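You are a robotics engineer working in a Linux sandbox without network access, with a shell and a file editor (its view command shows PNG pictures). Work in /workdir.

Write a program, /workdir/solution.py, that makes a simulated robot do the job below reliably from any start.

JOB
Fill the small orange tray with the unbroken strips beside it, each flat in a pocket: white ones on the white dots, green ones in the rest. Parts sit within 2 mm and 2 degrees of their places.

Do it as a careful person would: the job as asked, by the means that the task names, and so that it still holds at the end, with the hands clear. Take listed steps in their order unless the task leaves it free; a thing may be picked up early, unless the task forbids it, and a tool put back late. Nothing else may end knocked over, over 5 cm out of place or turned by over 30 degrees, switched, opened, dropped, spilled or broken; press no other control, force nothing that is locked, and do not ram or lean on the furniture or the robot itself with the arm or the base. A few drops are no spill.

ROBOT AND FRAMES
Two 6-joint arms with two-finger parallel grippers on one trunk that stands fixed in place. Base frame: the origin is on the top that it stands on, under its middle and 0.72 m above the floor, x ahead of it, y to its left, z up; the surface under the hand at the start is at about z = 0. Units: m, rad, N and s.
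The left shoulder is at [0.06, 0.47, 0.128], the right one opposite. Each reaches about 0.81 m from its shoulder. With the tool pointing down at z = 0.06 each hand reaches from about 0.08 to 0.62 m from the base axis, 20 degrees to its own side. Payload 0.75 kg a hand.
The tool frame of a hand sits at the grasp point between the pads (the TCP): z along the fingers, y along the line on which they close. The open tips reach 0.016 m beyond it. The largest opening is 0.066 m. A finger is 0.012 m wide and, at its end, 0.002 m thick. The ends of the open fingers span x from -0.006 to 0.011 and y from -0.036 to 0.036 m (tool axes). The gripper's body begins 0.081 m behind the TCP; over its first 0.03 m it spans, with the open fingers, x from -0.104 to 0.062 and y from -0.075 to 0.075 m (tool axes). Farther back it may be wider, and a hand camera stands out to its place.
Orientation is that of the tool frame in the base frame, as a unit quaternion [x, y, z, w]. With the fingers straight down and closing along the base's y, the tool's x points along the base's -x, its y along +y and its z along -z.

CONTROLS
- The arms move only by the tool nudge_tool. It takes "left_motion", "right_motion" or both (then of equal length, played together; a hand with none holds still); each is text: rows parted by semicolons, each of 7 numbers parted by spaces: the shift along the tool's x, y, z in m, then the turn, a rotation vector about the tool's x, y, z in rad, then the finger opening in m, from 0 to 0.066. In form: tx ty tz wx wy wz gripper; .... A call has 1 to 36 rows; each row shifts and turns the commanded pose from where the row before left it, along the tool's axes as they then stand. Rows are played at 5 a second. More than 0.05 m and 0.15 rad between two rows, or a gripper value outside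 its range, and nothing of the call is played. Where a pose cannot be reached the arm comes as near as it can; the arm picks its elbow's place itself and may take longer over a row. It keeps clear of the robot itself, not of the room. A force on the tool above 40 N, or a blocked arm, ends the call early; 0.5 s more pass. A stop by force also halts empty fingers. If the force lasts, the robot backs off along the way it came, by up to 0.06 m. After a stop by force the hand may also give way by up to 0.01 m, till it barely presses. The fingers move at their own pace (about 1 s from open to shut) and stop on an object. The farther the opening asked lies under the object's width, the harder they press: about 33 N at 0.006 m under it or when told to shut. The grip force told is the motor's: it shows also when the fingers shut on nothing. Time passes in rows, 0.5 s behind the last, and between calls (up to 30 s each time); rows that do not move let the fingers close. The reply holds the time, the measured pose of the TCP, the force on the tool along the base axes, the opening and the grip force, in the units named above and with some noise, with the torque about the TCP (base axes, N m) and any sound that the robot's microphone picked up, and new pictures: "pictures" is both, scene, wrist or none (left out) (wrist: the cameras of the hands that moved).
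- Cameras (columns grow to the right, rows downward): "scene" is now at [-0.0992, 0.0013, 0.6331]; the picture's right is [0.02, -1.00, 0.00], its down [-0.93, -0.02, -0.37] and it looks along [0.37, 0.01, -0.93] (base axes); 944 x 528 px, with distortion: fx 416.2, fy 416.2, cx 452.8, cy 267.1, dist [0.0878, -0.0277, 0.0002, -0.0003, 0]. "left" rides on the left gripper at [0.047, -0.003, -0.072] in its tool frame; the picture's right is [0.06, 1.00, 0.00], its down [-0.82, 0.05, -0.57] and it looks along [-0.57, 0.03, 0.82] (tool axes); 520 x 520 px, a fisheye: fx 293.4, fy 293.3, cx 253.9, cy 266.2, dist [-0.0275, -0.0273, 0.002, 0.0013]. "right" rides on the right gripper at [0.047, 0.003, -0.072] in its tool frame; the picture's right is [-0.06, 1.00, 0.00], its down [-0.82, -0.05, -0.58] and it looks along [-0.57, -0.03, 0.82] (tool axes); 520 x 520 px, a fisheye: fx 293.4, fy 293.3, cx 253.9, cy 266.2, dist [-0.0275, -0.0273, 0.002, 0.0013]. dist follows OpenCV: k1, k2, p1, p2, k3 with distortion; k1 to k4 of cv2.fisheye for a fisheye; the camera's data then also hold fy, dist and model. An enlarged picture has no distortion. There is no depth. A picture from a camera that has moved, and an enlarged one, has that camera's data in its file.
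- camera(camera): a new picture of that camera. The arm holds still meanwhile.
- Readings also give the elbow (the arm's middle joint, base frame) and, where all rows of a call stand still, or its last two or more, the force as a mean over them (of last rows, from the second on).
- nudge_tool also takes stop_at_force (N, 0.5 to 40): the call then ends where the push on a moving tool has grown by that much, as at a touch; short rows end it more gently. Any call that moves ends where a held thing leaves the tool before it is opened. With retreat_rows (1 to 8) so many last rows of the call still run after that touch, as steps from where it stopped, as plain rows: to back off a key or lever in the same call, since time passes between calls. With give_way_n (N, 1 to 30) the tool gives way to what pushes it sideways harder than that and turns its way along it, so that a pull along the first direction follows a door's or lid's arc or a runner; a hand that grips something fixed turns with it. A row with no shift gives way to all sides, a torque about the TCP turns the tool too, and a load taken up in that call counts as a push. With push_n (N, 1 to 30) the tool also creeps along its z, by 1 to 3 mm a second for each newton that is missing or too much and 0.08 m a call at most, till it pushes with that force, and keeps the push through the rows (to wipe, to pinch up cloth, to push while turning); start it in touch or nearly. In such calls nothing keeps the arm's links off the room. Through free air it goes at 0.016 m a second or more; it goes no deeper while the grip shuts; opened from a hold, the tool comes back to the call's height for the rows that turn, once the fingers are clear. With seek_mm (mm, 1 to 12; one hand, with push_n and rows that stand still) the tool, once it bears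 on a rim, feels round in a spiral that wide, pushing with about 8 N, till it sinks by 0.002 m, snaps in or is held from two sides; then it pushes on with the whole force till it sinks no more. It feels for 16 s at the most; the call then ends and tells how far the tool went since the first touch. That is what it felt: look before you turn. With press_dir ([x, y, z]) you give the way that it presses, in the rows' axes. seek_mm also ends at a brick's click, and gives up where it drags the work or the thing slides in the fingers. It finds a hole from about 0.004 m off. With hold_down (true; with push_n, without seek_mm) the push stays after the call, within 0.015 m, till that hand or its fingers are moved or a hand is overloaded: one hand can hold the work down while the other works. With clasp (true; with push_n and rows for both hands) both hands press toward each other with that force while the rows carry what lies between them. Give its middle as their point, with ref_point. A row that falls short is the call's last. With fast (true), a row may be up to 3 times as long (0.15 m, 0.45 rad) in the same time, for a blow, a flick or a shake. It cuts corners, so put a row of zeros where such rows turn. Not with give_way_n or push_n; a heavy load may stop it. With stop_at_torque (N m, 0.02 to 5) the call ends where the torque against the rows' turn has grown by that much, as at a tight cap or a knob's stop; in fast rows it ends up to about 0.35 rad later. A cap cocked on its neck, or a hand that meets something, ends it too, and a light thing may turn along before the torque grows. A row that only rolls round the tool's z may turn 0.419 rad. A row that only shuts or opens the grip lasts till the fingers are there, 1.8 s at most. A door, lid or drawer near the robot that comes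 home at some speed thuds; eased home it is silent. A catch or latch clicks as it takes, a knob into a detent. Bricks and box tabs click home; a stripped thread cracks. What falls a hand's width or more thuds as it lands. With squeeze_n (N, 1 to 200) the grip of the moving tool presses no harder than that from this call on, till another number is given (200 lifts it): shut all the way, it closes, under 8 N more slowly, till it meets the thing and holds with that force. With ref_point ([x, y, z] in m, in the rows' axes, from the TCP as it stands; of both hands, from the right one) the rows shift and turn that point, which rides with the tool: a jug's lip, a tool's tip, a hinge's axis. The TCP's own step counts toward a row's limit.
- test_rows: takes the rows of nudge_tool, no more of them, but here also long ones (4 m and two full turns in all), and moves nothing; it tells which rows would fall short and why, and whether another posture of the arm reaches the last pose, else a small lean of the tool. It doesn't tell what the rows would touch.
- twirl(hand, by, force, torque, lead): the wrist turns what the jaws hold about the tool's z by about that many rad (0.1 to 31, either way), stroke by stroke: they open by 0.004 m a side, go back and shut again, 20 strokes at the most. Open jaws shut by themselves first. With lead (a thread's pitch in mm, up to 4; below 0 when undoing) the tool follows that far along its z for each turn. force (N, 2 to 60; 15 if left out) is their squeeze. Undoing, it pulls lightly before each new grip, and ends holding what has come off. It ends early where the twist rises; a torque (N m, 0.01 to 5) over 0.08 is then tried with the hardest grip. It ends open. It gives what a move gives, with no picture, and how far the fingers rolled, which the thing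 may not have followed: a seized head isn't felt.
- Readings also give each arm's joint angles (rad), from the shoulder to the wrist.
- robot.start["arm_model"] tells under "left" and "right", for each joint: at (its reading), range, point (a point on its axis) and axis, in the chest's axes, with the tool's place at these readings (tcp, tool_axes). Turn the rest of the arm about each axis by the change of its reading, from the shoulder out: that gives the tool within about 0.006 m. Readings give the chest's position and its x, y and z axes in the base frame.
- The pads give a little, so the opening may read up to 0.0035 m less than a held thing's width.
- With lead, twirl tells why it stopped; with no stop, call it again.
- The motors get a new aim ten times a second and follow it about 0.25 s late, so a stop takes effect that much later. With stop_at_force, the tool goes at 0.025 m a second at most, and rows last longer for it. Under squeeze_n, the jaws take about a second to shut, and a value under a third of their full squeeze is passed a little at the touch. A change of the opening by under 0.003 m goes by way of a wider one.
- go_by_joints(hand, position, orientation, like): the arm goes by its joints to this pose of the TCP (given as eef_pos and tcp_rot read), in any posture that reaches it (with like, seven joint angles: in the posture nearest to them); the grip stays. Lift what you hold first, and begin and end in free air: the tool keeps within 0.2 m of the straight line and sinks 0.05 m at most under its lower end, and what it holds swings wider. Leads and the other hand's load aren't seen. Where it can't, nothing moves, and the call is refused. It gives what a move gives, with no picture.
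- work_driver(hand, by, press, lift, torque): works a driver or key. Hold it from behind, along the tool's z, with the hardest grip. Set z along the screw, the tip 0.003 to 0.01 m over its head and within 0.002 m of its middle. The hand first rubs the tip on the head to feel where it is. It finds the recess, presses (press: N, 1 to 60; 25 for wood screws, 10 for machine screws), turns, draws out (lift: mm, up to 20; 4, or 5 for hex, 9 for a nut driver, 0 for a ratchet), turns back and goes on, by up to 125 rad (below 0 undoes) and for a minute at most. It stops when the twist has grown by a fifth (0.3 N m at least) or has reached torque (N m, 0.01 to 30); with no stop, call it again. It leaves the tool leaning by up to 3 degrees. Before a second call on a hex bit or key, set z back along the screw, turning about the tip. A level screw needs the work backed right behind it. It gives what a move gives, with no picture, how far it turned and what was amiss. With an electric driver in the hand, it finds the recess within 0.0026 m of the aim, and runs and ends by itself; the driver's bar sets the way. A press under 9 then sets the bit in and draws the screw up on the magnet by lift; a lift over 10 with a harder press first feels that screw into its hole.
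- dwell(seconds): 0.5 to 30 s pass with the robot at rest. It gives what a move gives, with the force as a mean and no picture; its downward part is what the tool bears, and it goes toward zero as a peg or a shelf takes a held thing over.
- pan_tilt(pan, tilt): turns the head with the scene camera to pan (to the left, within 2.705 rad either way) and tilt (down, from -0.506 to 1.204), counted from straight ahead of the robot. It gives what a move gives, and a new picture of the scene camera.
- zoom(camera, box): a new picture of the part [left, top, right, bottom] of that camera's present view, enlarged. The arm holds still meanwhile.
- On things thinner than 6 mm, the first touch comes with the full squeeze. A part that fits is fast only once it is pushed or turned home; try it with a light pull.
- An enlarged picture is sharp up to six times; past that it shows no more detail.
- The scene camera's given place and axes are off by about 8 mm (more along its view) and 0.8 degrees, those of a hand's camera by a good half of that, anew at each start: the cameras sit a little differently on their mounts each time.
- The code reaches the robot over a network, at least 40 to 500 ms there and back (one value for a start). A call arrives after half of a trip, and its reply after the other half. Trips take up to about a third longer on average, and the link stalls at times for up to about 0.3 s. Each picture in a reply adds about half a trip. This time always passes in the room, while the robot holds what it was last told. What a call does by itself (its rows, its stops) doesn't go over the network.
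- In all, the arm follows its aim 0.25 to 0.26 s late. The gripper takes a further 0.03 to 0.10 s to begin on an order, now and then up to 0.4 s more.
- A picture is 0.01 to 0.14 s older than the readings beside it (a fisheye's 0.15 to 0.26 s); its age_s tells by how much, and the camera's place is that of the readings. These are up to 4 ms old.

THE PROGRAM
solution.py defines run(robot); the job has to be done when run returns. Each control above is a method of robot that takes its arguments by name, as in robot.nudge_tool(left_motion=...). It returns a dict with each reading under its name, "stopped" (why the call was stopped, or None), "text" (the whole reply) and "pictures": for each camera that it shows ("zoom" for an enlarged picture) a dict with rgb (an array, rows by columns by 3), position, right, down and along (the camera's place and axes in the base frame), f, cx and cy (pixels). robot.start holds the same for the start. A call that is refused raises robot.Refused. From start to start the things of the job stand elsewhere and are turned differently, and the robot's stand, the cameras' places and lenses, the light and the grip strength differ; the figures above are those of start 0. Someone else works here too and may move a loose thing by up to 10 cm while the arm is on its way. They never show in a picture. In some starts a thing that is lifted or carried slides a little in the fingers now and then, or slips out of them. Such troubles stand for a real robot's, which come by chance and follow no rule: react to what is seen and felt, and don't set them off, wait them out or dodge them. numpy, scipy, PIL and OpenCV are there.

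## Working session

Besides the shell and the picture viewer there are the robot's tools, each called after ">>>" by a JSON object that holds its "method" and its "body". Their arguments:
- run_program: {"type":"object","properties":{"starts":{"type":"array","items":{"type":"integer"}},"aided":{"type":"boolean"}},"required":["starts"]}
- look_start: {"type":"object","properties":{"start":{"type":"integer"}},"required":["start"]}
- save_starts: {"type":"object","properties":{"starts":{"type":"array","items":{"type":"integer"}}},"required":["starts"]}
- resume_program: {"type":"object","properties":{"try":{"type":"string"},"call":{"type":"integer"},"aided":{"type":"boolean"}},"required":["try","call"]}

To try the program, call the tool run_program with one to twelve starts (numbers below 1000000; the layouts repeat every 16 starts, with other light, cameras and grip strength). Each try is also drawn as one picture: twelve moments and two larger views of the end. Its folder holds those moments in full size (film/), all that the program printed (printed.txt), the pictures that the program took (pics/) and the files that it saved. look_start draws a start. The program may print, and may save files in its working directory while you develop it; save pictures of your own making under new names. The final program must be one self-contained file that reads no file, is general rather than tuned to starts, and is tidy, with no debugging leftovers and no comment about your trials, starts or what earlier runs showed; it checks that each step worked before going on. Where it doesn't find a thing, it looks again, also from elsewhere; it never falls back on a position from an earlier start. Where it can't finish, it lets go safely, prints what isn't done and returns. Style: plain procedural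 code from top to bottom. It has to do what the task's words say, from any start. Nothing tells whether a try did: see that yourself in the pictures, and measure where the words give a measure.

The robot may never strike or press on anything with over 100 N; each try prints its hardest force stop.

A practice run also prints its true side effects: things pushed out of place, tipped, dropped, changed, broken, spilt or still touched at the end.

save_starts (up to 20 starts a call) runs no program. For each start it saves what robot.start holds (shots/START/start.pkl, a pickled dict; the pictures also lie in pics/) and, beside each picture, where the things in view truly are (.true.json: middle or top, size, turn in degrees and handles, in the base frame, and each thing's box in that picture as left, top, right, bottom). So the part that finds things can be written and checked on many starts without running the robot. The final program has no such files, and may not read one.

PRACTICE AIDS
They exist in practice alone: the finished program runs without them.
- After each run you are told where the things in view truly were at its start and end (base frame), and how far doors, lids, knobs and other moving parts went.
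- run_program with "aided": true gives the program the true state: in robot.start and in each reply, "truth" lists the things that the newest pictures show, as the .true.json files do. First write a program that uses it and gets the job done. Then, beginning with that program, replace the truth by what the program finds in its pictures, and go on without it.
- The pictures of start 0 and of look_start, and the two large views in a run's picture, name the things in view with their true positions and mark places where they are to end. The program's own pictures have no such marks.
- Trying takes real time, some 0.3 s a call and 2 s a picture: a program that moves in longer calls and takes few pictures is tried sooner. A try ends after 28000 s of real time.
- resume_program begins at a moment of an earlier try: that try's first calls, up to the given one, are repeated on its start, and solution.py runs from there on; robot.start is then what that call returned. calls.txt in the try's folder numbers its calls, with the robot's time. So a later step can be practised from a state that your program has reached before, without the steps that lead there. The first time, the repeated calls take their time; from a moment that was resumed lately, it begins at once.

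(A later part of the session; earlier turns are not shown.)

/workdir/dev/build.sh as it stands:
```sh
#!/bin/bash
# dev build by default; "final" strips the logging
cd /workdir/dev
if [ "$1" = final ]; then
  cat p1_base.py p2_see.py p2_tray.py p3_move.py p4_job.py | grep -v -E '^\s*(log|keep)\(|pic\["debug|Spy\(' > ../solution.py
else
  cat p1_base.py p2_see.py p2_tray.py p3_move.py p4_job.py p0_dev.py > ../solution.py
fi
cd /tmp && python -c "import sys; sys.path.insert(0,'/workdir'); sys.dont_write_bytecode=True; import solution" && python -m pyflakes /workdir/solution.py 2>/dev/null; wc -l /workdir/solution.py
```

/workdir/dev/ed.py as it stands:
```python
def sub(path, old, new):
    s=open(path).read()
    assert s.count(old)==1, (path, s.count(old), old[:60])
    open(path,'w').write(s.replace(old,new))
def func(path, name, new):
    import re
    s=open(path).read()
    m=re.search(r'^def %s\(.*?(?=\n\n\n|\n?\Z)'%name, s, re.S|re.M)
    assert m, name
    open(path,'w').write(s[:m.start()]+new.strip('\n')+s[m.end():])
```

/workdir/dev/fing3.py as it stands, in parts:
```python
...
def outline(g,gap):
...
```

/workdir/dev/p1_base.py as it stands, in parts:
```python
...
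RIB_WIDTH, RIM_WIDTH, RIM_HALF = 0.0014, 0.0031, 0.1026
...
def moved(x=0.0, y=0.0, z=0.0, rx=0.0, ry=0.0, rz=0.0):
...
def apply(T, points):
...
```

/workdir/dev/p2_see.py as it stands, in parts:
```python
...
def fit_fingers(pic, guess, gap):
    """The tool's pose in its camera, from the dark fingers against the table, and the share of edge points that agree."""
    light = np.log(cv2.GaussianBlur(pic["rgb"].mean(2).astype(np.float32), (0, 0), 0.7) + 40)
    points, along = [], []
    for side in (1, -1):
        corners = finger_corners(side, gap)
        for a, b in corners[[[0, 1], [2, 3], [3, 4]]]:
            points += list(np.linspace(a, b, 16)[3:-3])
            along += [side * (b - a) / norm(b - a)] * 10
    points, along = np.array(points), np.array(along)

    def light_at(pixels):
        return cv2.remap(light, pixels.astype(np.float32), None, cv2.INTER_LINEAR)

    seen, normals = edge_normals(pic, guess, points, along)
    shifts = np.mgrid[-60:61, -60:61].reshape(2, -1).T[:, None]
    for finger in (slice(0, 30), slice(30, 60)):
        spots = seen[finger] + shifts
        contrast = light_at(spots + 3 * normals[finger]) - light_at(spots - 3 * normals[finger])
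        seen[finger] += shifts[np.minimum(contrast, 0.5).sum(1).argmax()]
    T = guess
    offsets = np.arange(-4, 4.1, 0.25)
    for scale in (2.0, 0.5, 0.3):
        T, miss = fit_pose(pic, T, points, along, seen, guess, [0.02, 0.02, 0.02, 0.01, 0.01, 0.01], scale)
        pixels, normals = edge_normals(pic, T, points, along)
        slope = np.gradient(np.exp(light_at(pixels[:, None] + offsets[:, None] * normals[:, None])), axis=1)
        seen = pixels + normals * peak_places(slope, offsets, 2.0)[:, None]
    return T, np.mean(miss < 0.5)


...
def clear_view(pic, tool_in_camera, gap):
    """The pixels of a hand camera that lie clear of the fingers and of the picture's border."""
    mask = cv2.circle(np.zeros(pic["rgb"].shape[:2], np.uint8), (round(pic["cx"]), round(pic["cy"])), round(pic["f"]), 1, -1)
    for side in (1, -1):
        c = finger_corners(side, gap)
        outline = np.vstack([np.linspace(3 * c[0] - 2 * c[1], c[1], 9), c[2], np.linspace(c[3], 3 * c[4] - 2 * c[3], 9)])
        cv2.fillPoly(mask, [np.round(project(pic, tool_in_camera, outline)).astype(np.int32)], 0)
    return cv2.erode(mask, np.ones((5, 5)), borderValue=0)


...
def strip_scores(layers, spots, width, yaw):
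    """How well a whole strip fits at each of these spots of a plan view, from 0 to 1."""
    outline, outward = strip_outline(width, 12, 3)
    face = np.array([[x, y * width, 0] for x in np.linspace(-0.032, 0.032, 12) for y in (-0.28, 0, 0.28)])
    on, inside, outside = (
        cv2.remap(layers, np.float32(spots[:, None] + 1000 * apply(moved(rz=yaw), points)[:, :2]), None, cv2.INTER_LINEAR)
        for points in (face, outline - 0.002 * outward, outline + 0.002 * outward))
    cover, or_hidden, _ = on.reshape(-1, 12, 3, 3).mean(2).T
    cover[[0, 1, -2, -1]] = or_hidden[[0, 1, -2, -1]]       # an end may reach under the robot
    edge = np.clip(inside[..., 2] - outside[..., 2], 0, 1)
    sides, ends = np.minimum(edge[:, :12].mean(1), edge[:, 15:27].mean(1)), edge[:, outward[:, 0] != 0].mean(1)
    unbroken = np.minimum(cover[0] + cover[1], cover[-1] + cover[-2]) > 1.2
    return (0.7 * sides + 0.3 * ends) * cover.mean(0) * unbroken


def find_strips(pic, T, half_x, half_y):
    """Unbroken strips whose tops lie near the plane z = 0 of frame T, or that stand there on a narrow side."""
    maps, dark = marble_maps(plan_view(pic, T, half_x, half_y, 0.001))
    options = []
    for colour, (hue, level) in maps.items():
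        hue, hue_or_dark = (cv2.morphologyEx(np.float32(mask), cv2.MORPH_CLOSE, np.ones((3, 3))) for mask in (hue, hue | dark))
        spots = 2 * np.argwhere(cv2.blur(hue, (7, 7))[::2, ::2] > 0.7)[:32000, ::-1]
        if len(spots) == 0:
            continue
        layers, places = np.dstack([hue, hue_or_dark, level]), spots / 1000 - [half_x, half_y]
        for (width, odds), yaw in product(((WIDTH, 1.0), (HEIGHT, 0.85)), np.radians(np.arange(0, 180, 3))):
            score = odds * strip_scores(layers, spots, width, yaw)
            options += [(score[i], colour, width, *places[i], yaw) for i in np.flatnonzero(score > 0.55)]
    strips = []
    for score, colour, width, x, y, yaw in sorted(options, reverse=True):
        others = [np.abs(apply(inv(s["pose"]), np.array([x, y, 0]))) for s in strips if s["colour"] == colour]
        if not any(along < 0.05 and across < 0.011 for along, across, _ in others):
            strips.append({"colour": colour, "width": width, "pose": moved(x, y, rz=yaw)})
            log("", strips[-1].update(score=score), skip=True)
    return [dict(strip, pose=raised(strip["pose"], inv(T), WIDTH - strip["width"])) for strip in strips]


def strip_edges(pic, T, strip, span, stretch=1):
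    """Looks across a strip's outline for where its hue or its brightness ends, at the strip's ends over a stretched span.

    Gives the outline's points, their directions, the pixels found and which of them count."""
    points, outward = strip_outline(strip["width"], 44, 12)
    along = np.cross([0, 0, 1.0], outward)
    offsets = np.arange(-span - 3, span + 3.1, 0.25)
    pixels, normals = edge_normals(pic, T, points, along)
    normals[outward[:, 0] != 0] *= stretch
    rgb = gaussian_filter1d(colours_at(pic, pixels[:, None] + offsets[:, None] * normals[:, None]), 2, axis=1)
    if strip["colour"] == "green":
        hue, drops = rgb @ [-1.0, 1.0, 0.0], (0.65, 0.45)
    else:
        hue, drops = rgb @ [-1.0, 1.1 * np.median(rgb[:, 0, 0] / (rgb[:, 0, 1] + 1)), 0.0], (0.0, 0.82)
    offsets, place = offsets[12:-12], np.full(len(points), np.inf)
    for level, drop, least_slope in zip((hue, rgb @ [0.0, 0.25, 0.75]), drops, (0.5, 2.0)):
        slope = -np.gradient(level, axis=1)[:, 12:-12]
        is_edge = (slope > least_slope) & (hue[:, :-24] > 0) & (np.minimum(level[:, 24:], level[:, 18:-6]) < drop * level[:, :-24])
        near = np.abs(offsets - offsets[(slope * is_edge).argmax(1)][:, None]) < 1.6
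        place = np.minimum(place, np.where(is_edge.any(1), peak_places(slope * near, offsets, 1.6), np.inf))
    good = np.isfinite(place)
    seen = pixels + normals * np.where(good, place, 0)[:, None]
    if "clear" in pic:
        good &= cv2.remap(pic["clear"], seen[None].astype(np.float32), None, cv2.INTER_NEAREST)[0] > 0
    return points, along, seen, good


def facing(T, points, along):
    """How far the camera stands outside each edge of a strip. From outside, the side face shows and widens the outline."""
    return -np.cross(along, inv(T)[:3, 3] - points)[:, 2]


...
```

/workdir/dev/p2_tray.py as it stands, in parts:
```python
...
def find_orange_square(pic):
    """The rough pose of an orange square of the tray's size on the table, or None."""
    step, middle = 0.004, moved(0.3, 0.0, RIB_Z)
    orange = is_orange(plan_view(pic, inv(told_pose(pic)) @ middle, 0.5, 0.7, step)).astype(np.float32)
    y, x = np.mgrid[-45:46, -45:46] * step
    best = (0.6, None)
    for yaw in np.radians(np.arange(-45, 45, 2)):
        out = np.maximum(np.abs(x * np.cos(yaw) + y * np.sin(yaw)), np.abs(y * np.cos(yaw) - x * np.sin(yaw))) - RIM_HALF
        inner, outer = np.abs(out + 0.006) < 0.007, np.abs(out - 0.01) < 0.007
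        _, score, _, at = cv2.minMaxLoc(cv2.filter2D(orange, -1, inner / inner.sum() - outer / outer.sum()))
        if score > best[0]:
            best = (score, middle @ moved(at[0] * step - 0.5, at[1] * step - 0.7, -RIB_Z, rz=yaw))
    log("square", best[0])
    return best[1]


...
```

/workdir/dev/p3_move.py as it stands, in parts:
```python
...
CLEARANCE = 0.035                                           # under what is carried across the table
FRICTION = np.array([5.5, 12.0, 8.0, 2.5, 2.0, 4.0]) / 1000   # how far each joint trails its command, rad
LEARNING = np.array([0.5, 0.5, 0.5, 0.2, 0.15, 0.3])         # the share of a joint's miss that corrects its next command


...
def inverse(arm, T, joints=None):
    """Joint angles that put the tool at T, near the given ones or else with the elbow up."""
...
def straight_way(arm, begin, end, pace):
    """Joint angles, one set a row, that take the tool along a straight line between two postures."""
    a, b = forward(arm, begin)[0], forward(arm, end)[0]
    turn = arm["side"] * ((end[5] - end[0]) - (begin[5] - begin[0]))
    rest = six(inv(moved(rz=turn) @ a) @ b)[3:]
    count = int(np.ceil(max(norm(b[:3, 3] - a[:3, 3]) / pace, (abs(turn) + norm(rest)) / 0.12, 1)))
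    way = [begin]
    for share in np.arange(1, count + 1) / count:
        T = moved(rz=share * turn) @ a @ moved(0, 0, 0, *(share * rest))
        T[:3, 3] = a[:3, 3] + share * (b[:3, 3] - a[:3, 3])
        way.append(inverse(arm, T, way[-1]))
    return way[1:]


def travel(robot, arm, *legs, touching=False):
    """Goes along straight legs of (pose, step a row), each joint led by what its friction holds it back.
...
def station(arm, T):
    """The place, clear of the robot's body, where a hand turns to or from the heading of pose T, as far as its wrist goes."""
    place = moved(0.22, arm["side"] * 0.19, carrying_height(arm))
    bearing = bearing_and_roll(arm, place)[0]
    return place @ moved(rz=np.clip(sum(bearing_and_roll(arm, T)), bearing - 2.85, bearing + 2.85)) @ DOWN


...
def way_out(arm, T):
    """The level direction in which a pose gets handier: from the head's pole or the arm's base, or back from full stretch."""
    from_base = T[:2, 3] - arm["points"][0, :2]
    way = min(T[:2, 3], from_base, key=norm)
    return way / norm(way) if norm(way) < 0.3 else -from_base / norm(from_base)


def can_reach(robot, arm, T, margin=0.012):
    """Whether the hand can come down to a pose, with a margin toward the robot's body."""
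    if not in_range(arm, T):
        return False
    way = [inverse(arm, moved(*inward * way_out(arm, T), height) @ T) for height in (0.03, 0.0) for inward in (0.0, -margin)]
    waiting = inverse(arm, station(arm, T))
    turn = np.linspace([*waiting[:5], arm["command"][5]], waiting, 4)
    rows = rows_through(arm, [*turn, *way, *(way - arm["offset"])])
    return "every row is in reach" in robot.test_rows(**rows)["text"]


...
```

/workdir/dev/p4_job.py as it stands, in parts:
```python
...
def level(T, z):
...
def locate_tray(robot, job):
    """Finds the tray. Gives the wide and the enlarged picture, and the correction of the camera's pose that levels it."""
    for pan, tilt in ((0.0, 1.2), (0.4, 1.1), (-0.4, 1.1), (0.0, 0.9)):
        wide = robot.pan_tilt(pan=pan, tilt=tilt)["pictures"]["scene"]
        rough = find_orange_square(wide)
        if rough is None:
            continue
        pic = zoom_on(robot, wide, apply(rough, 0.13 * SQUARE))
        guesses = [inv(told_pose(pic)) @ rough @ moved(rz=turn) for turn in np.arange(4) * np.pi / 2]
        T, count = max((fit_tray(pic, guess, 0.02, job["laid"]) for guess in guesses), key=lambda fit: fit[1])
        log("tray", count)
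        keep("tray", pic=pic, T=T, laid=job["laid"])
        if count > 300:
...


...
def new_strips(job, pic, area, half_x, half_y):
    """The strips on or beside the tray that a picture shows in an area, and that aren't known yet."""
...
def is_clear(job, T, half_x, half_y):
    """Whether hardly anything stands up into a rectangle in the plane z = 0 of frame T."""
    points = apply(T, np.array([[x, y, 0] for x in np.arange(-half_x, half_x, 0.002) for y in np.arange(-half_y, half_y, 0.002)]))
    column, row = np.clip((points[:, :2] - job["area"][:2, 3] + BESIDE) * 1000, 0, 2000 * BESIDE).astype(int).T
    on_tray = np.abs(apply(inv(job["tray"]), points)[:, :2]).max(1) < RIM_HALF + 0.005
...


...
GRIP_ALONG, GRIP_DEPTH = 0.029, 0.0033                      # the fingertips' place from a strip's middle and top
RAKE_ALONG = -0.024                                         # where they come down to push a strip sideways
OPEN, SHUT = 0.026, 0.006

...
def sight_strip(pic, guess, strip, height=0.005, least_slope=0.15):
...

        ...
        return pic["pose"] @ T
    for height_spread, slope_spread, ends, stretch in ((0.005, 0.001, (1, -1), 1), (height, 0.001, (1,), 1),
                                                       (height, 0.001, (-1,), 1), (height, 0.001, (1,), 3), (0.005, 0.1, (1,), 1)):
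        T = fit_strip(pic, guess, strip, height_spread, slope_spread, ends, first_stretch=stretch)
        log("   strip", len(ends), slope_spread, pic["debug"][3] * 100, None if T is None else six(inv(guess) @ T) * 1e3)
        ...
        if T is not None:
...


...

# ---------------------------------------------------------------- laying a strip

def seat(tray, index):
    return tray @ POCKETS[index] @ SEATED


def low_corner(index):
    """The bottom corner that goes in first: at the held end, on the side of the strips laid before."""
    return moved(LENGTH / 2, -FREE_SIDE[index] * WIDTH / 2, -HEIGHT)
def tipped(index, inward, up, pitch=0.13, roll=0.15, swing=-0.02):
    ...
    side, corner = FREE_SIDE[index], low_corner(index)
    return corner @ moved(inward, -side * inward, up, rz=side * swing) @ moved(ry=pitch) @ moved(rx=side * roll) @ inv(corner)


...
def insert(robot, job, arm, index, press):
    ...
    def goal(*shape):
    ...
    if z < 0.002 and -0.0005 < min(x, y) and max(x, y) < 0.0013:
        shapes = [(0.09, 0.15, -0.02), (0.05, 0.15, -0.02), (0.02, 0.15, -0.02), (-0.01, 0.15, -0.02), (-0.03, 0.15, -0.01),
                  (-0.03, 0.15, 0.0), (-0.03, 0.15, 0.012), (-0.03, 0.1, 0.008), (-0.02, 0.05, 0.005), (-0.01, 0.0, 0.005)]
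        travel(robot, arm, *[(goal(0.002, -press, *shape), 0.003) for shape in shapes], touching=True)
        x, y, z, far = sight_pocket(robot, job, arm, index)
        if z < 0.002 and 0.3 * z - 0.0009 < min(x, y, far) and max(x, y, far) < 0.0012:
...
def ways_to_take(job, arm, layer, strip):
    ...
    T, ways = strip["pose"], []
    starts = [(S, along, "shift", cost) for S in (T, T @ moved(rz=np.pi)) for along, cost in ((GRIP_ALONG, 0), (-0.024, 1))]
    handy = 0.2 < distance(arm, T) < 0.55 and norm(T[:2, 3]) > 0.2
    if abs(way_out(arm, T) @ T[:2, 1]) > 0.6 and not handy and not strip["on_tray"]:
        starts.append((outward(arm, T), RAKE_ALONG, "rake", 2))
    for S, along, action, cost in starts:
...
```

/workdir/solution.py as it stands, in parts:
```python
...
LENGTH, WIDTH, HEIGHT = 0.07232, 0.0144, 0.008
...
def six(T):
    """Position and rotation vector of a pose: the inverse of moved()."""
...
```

```bash
cd /workdir/dev && cp -r p1_base.py p2_see.py p2_tray.py p3_move.py p4_job.py old/ && python - <<'E'
from ed import *
s=open('p1_base.py').read()
if not s.startswith('"""'):
    open('p1_base.py','w').write('''"""Fills the small orange tray with the unbroken strips beside it: white on the dots, green elsewhere.

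The head camera finds the tray, its dots and the strips. A hand's camera then finds each strip again for the grip,
measures it against the tray's ribs while it goes into its pocket corner first, and checks that it lies flat."""
'''+s)
sub('p2_see.py','''"""The tool's pose in its camera, from the dark fingers against the table, and the share of edge points that agree."""''',
 '''"""The tool's pose in its camera, from the dark fingers against the table, and the share of points that agree."""''')
sub('p2_see.py','''    mask = cv2.circle(np.zeros(pic["rgb"].shape[:2], np.uint8), (round(pic["cx"]), round(pic["cy"])), round(pic["f"]), 1, -1)
''','''    mask = np.zeros(pic["rgb"].shape[:2], np.uint8)
    cv2.circle(mask, (round(pic["cx"]), round(pic["cy"])), round(pic["f"]), 1, -1)
''')
sub('p2_see.py','''        outline = np.vstack([np.linspace(3 * c[0] - 2 * c[1], c[1], 9), c[2], np.linspace(c[3], 3 * c[4] - 2 * c[3], 9)])
''','''        outline = np.r_[np.linspace(3 * c[0] - 2 * c[1], c[1], 9), [c[2]], np.linspace(c[3], 3 * c[4] - 2 * c[3], 9)]
''')
sub('p2_see.py','''    on, inside, outside = (
        cv2.remap(layers, np.float32(spots[:, None] + 1000 * apply(moved(rz=yaw), points)[:, :2]), None, cv2.INTER_LINEAR)
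        for points in (face, outline - 0.002 * outward, outline + 0.002 * outward))
''','''    to_pixels = 1000 * moved(rz=yaw)[:2, :3].T
    on, inside, outside = (cv2.remap(layers, np.float32(spots[:, None] + points @ to_pixels), None, cv2.INTER_LINEAR)
                           for points in (face, outline - 0.002 * outward, outline + 0.002 * outward))
''')
sub('p2_see.py','''        hue, hue_or_dark = (cv2.morphologyEx(np.float32(mask), cv2.MORPH_CLOSE, np.ones((3, 3))) for mask in (hue, hue | dark))
''','''        hue, hue_or_dark = (cv2.morphologyEx(np.float32(mask), cv2.MORPH_CLOSE, np.ones((3, 3)))
                            for mask in (hue, hue | dark))
''')
sub('p2_see.py','''"""Looks across a strip's outline for where its hue or its brightness ends, at the strip's ends over a stretched span.''',
 '''"""Looks across a strip's outline for where its hue or its brightness drops, at the ends over a stretched span.''')
sub('p2_see.py','''        is_edge = (slope > least_slope) & (hue[:, :-24] > 0) & (np.minimum(level[:, 24:], level[:, 18:-6]) < drop * level[:, :-24])
''','''        beyond = np.minimum(level[:, 24:], level[:, 18:-6])
        is_edge = (slope > least_slope) & (hue[:, :-24] > 0) & (beyond < drop * level[:, :-24])
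''')
sub('p2_see.py','''"""How far the camera stands outside each edge of a strip. From outside, the side face shows and widens the outline."""''',
 '''"""How far the camera stands outside each edge of a strip. From outside, the side face widens the outline."""''')
sub('p2_tray.py','''        out = np.maximum(np.abs(x * np.cos(yaw) + y * np.sin(yaw)), np.abs(y * np.cos(yaw) - x * np.sin(yaw))) - RIM_HALF
''','''        cos, sin = np.cos(yaw), np.sin(yaw)
        out = np.maximum(np.abs(x * cos + y * sin), np.abs(y * cos - x * sin)) - RIM_HALF
''')
sub('p3_move.py','''FRICTION = np.array([5.5, 12.0, 8.0, 2.5, 2.0, 4.0]) / 1000   # how far each joint trails its command, rad
LEARNING = np.array([0.5, 0.5, 0.5, 0.2, 0.15, 0.3])         # the share of a joint's miss that corrects its next command
''','''FRICTION = np.array([5.5, 12, 8, 2.5, 2, 4]) / 1000         # how far each joint trails its command, rad
LEARNING = np.array([0.5, 0.5, 0.5, 0.2, 0.15, 0.3])        # the share of a joint's miss that corrects its next move
''')
sub('p3_move.py','''"""The place, clear of the robot's body, where a hand turns to or from the heading of pose T, as far as its wrist goes."""''',
 '''"""The place, clear of the robot's body, where a hand turns to or from the heading of pose T, as far as it can."""''')
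sub('p3_move.py','''"""The level direction in which a pose gets handier: from the head's pole or the arm's base, or back from full stretch."""''',
 '''"""The level direction in which a pose gets handier: away from the head's pole, the arm's base or full stretch."""''')
sub('p3_move.py','''    way = [inverse(arm, moved(*inward * way_out(arm, T), height) @ T) for height in (0.03, 0.0) for inward in (0.0, -margin)]
''','''    way = [inverse(arm, moved(*inward * way_out(arm, T), height) @ T)
           for height in (0.03, 0.0) for inward in (0.0, -margin)]
''')
sub('p4_job.py','''"""Finds the tray. Gives the wide and the enlarged picture, and the correction of the camera's pose that levels it."""''',
 '''"""Finds the tray. Gives the wide and the enlarged picture, and the fix of the camera's pose that levels it."""''')
sub('p4_job.py','''    points = apply(T, np.array([[x, y, 0] for x in np.arange(-half_x, half_x, 0.002) for y in np.arange(-half_y, half_y, 0.002)]))
''','''    points = apply(T, np.mgrid[-half_x:half_x:0.002, -half_y:half_y:0.002, 0:1].reshape(3, -1).T)
''')
sub('p4_job.py','''    for height_spread, slope_spread, ends, stretch in ((0.005, 0.001, (1, -1), 1), (height, 0.001, (1,), 1),
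                                                       (height, 0.001, (-1,), 1), (height, 0.001, (1,), 3), (0.005, 0.1, (1,), 1)):
''','''    fits = [(0.005, 0.001, (1, -1), 1), (height, 0.001, (1,), 1), (height, 0.001, (-1,), 1),
            (height, 0.001, (1,), 3), (0.005, 0.1, (1,), 1)]
    for height_spread, slope_spread, ends, stretch in fits:
''')
sub('p4_job.py','''    return corner @ moved(inward, -side * inward, up, rz=side * swing) @ moved(ry=pitch) @ moved(rx=side * roll) @ inv(corner)
''','''    tip = moved(rz=side * swing) @ moved(ry=pitch) @ moved(rx=side * roll)
    return corner @ moved(inward, -side * inward, up) @ tip @ inv(corner)
''')
sub('p4_job.py','''        shapes = [(0.09, 0.15, -0.02), (0.05, 0.15, -0.02), (0.02, 0.15, -0.02), (-0.01, 0.15, -0.02), (-0.03, 0.15, -0.01),
                  (-0.03, 0.15, 0.0), (-0.03, 0.15, 0.012), (-0.03, 0.1, 0.008), (-0.02, 0.05, 0.005), (-0.01, 0.0, 0.005)]
        travel(robot, arm, *[(goal(0.002, -press, *shape), 0.003) for shape in shapes], touching=True)
''','''        travel(robot, arm, *[(goal(0.002, -press, *shape), 0.003) for shape in LOWERING], touching=True)
''')
sub('p4_job.py','''# ---------------------------------------------------------------- laying a strip

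''','''# ---------------------------------------------------------------- laying a strip

# Pitch, roll and swing of a strip, row by row, while it is lowered about its low corner.
LOWERING = [(0.09, 0.15, -0.02), (0.05, 0.15, -0.02), (0.02, 0.15, -0.02), (-0.01, 0.15, -0.02), (-0.03, 0.15, -0.01),
            (-0.03, 0.15, 0.0), (-0.03, 0.15, 0.012), (-0.03, 0.1, 0.008), (-0.02, 0.05, 0.005), (-0.01, 0.0, 0.005)]


''')
sub('p4_job.py','''    starts = [(S, along, "shift", cost) for S in (T, T @ moved(rz=np.pi)) for along, cost in ((GRIP_ALONG, 0), (-0.024, 1))]
''','''    starts = [(S, along, "shift", cost) for S in (T, T @ moved(rz=np.pi))
              for along, cost in ((GRIP_ALONG, 0), (OTHER_END, 1))]
''')
sub('p4_job.py','''RAKE_ALONG = -0.024                                         # where they come down to push a strip sideways
''','''OTHER_END = -0.024                                          # their place for shifting a strip that lies awkwardly
''')
sub('p4_job.py','RAKE_ALONG, "rake"','OTHER_END, "rake"')
E
./build.sh final && awk 'length>120{print NR": "length": "$0}' ../solution.py | cut -c1-200; grep -n -B1 -A3 -E "^\s*$" ../solution.py >/dev/null; python - <<'E'
import re
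s=open('/workdir/solution.py').read()
print([ (s[:m.start()].count('\n')) for m in re.finditer(r'\n\n\n\n',s)])
import ast
t=ast.parse(s)
defs=[n.name for n in t.body if isinstance(n,ast.FunctionDef)]
print([d for d in defs if len(re.findall(r'\b'+d+r'\b',s))<2])
consts=re.findall(r'\b[A-Z][A-Z_]{3,}\b',s)
print([c for c in set(consts) if consts.count(c)<2])
# shadowed function names
for f in t.body:
    if isinstance(f,ast.FunctionDef):
        names={n.id for n in ast.walk(f) if isinstance(n,ast.Name) and isinstance(n.ctx,ast.Store)}|{a.arg for a in f.args.args}
        if names&set(defs): print(f.name,names&set(defs))
E
```

```text
1105 /workdir/solution.py
1035: 121:     """Brings a strip to a pocket, or else nearer to it. Strips astray on the tray are taken first, awkward ones last."""
[]
[]
['MORPH_TOPHAT', 'TM_CCORR', 'INTER_NEAREST', 'MORPH_CLOSE']
strip_scores {'outward'}
find_strips {'level'}
strip_edges {'level', 'outward'}
straight_way {'rest'}
```

```bash
cd /workdir/dev && sed -i -E 's/\blevel\(/levelled(/g; s/\boutward\(/outward_frame(/g' p4_job.py && python - <<'E'
from ed import *
sub('p3_move.py','''    rest = six(inv(moved(rz=turn) @ a) @ b)[3:]
    count = int(np.ceil(max(norm(b[:3, 3] - a[:3, 3]) / pace, (abs(turn) + norm(rest)) / 0.12, 1)))''','''    tilt = six(inv(moved(rz=turn) @ a) @ b)[3:]
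    count = int(np.ceil(max(norm(b[:3, 3] - a[:3, 3]) / pace, (abs(turn) + norm(tilt)) / 0.12, 1)))''')
sub('p3_move.py','*(share * rest))','*(share * tilt))')
sub('p4_job.py','Strips astray on the tray are taken first, awkward ones last.','Strips astray on the tray go first, awkward ones last.')
E
./build.sh final && awk 'length>120{print NR": "length": "$0}' ../solution.py | cut -c1-200; cp ../solution.py old/final_027.py; sed -n 1,25p ../solution.py; ls ../runs | tail -50 | tr '\n' ' '
```

```text
1105 /workdir/solution.py
727: 122:             job["loose"] += [s for s in new_strips(job, pic, levelled(pic["pose"], HEIGHT), 0.2, 0.2) if not s["on_tray"]]
"""Fills the small orange tray with the unbroken strips beside it: white on the dots, green elsewhere.

The head camera finds the tray, its dots and the strips. A hand's camera then finds each strip again for the grip,
measures it against the tray's ribs while it goes into its pocket corner first, and checks that it lies flat."""
from contextlib import suppress
from itertools import islice, product

import cv2
import numpy as np
from numpy.linalg import inv, norm
from scipy.ndimage import gaussian_filter1d
from scipy.spatial.transform import Rotation

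# The parts, in metres. The tray's frame lies on the table under its middle.
LENGTH, WIDTH, HEIGHT = 0.07232, 0.0144, 0.008
CELL_LENGTH, CELL_WIDTH = 0.07482, 0.0169
RIB_WIDTH, RIM_WIDTH, RIM_HALF = 0.0014, 0.0031, 0.1026
FLOOR_Z, RIB_Z = 0.0057, 0.0085


# ---------------------------------------------------------------- poses and cameras

def pose(rotation, position):
    T = np.eye(4)
    T[:3, :3], T[:3, 3] = rotation, position
015_start5 015_start8 016_start0 016_start1 016_start10 016_start12 016_start14 016_start3 016_start5 016_start8 017_start12 018_start1 018_start10 018_start13 018_start14 018_start4 018_start9 019_start17 019_start18 019_start20 019_start22 019_start23 019_start25 019_start27 019_start29 019_start30 019_start31 020_start17 020_start19 020_start21 020_start24 020_start26 020_start28 020_start30 020_start31 021_start17 021_start19 021_start21 021_start24 021_start26 021_start28 022_start18 022_start20 022_start22 022_start23 022_start25 022_start28 024_start28 025_start28 026_start28 
```

```bash
cd /workdir/dev && python - <<'E'
from ed import *
sub('p4_job.py','''            job["loose"] += [s for s in new_strips(job, pic, levelled(pic["pose"], HEIGHT), 0.2, 0.2) if not s["on_tray"]]
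''','''            strips = new_strips(job, pic, levelled(pic["pose"], HEIGHT), 0.2, 0.2)
            job["loose"] += [strip for strip in strips if not strip["on_tray"]]
''')
E
./build.sh final; cp ../solution.py old/final_027.py; ./build.sh
```

```text
1106 /workdir/solution.py
1164 /workdir/solution.py
```

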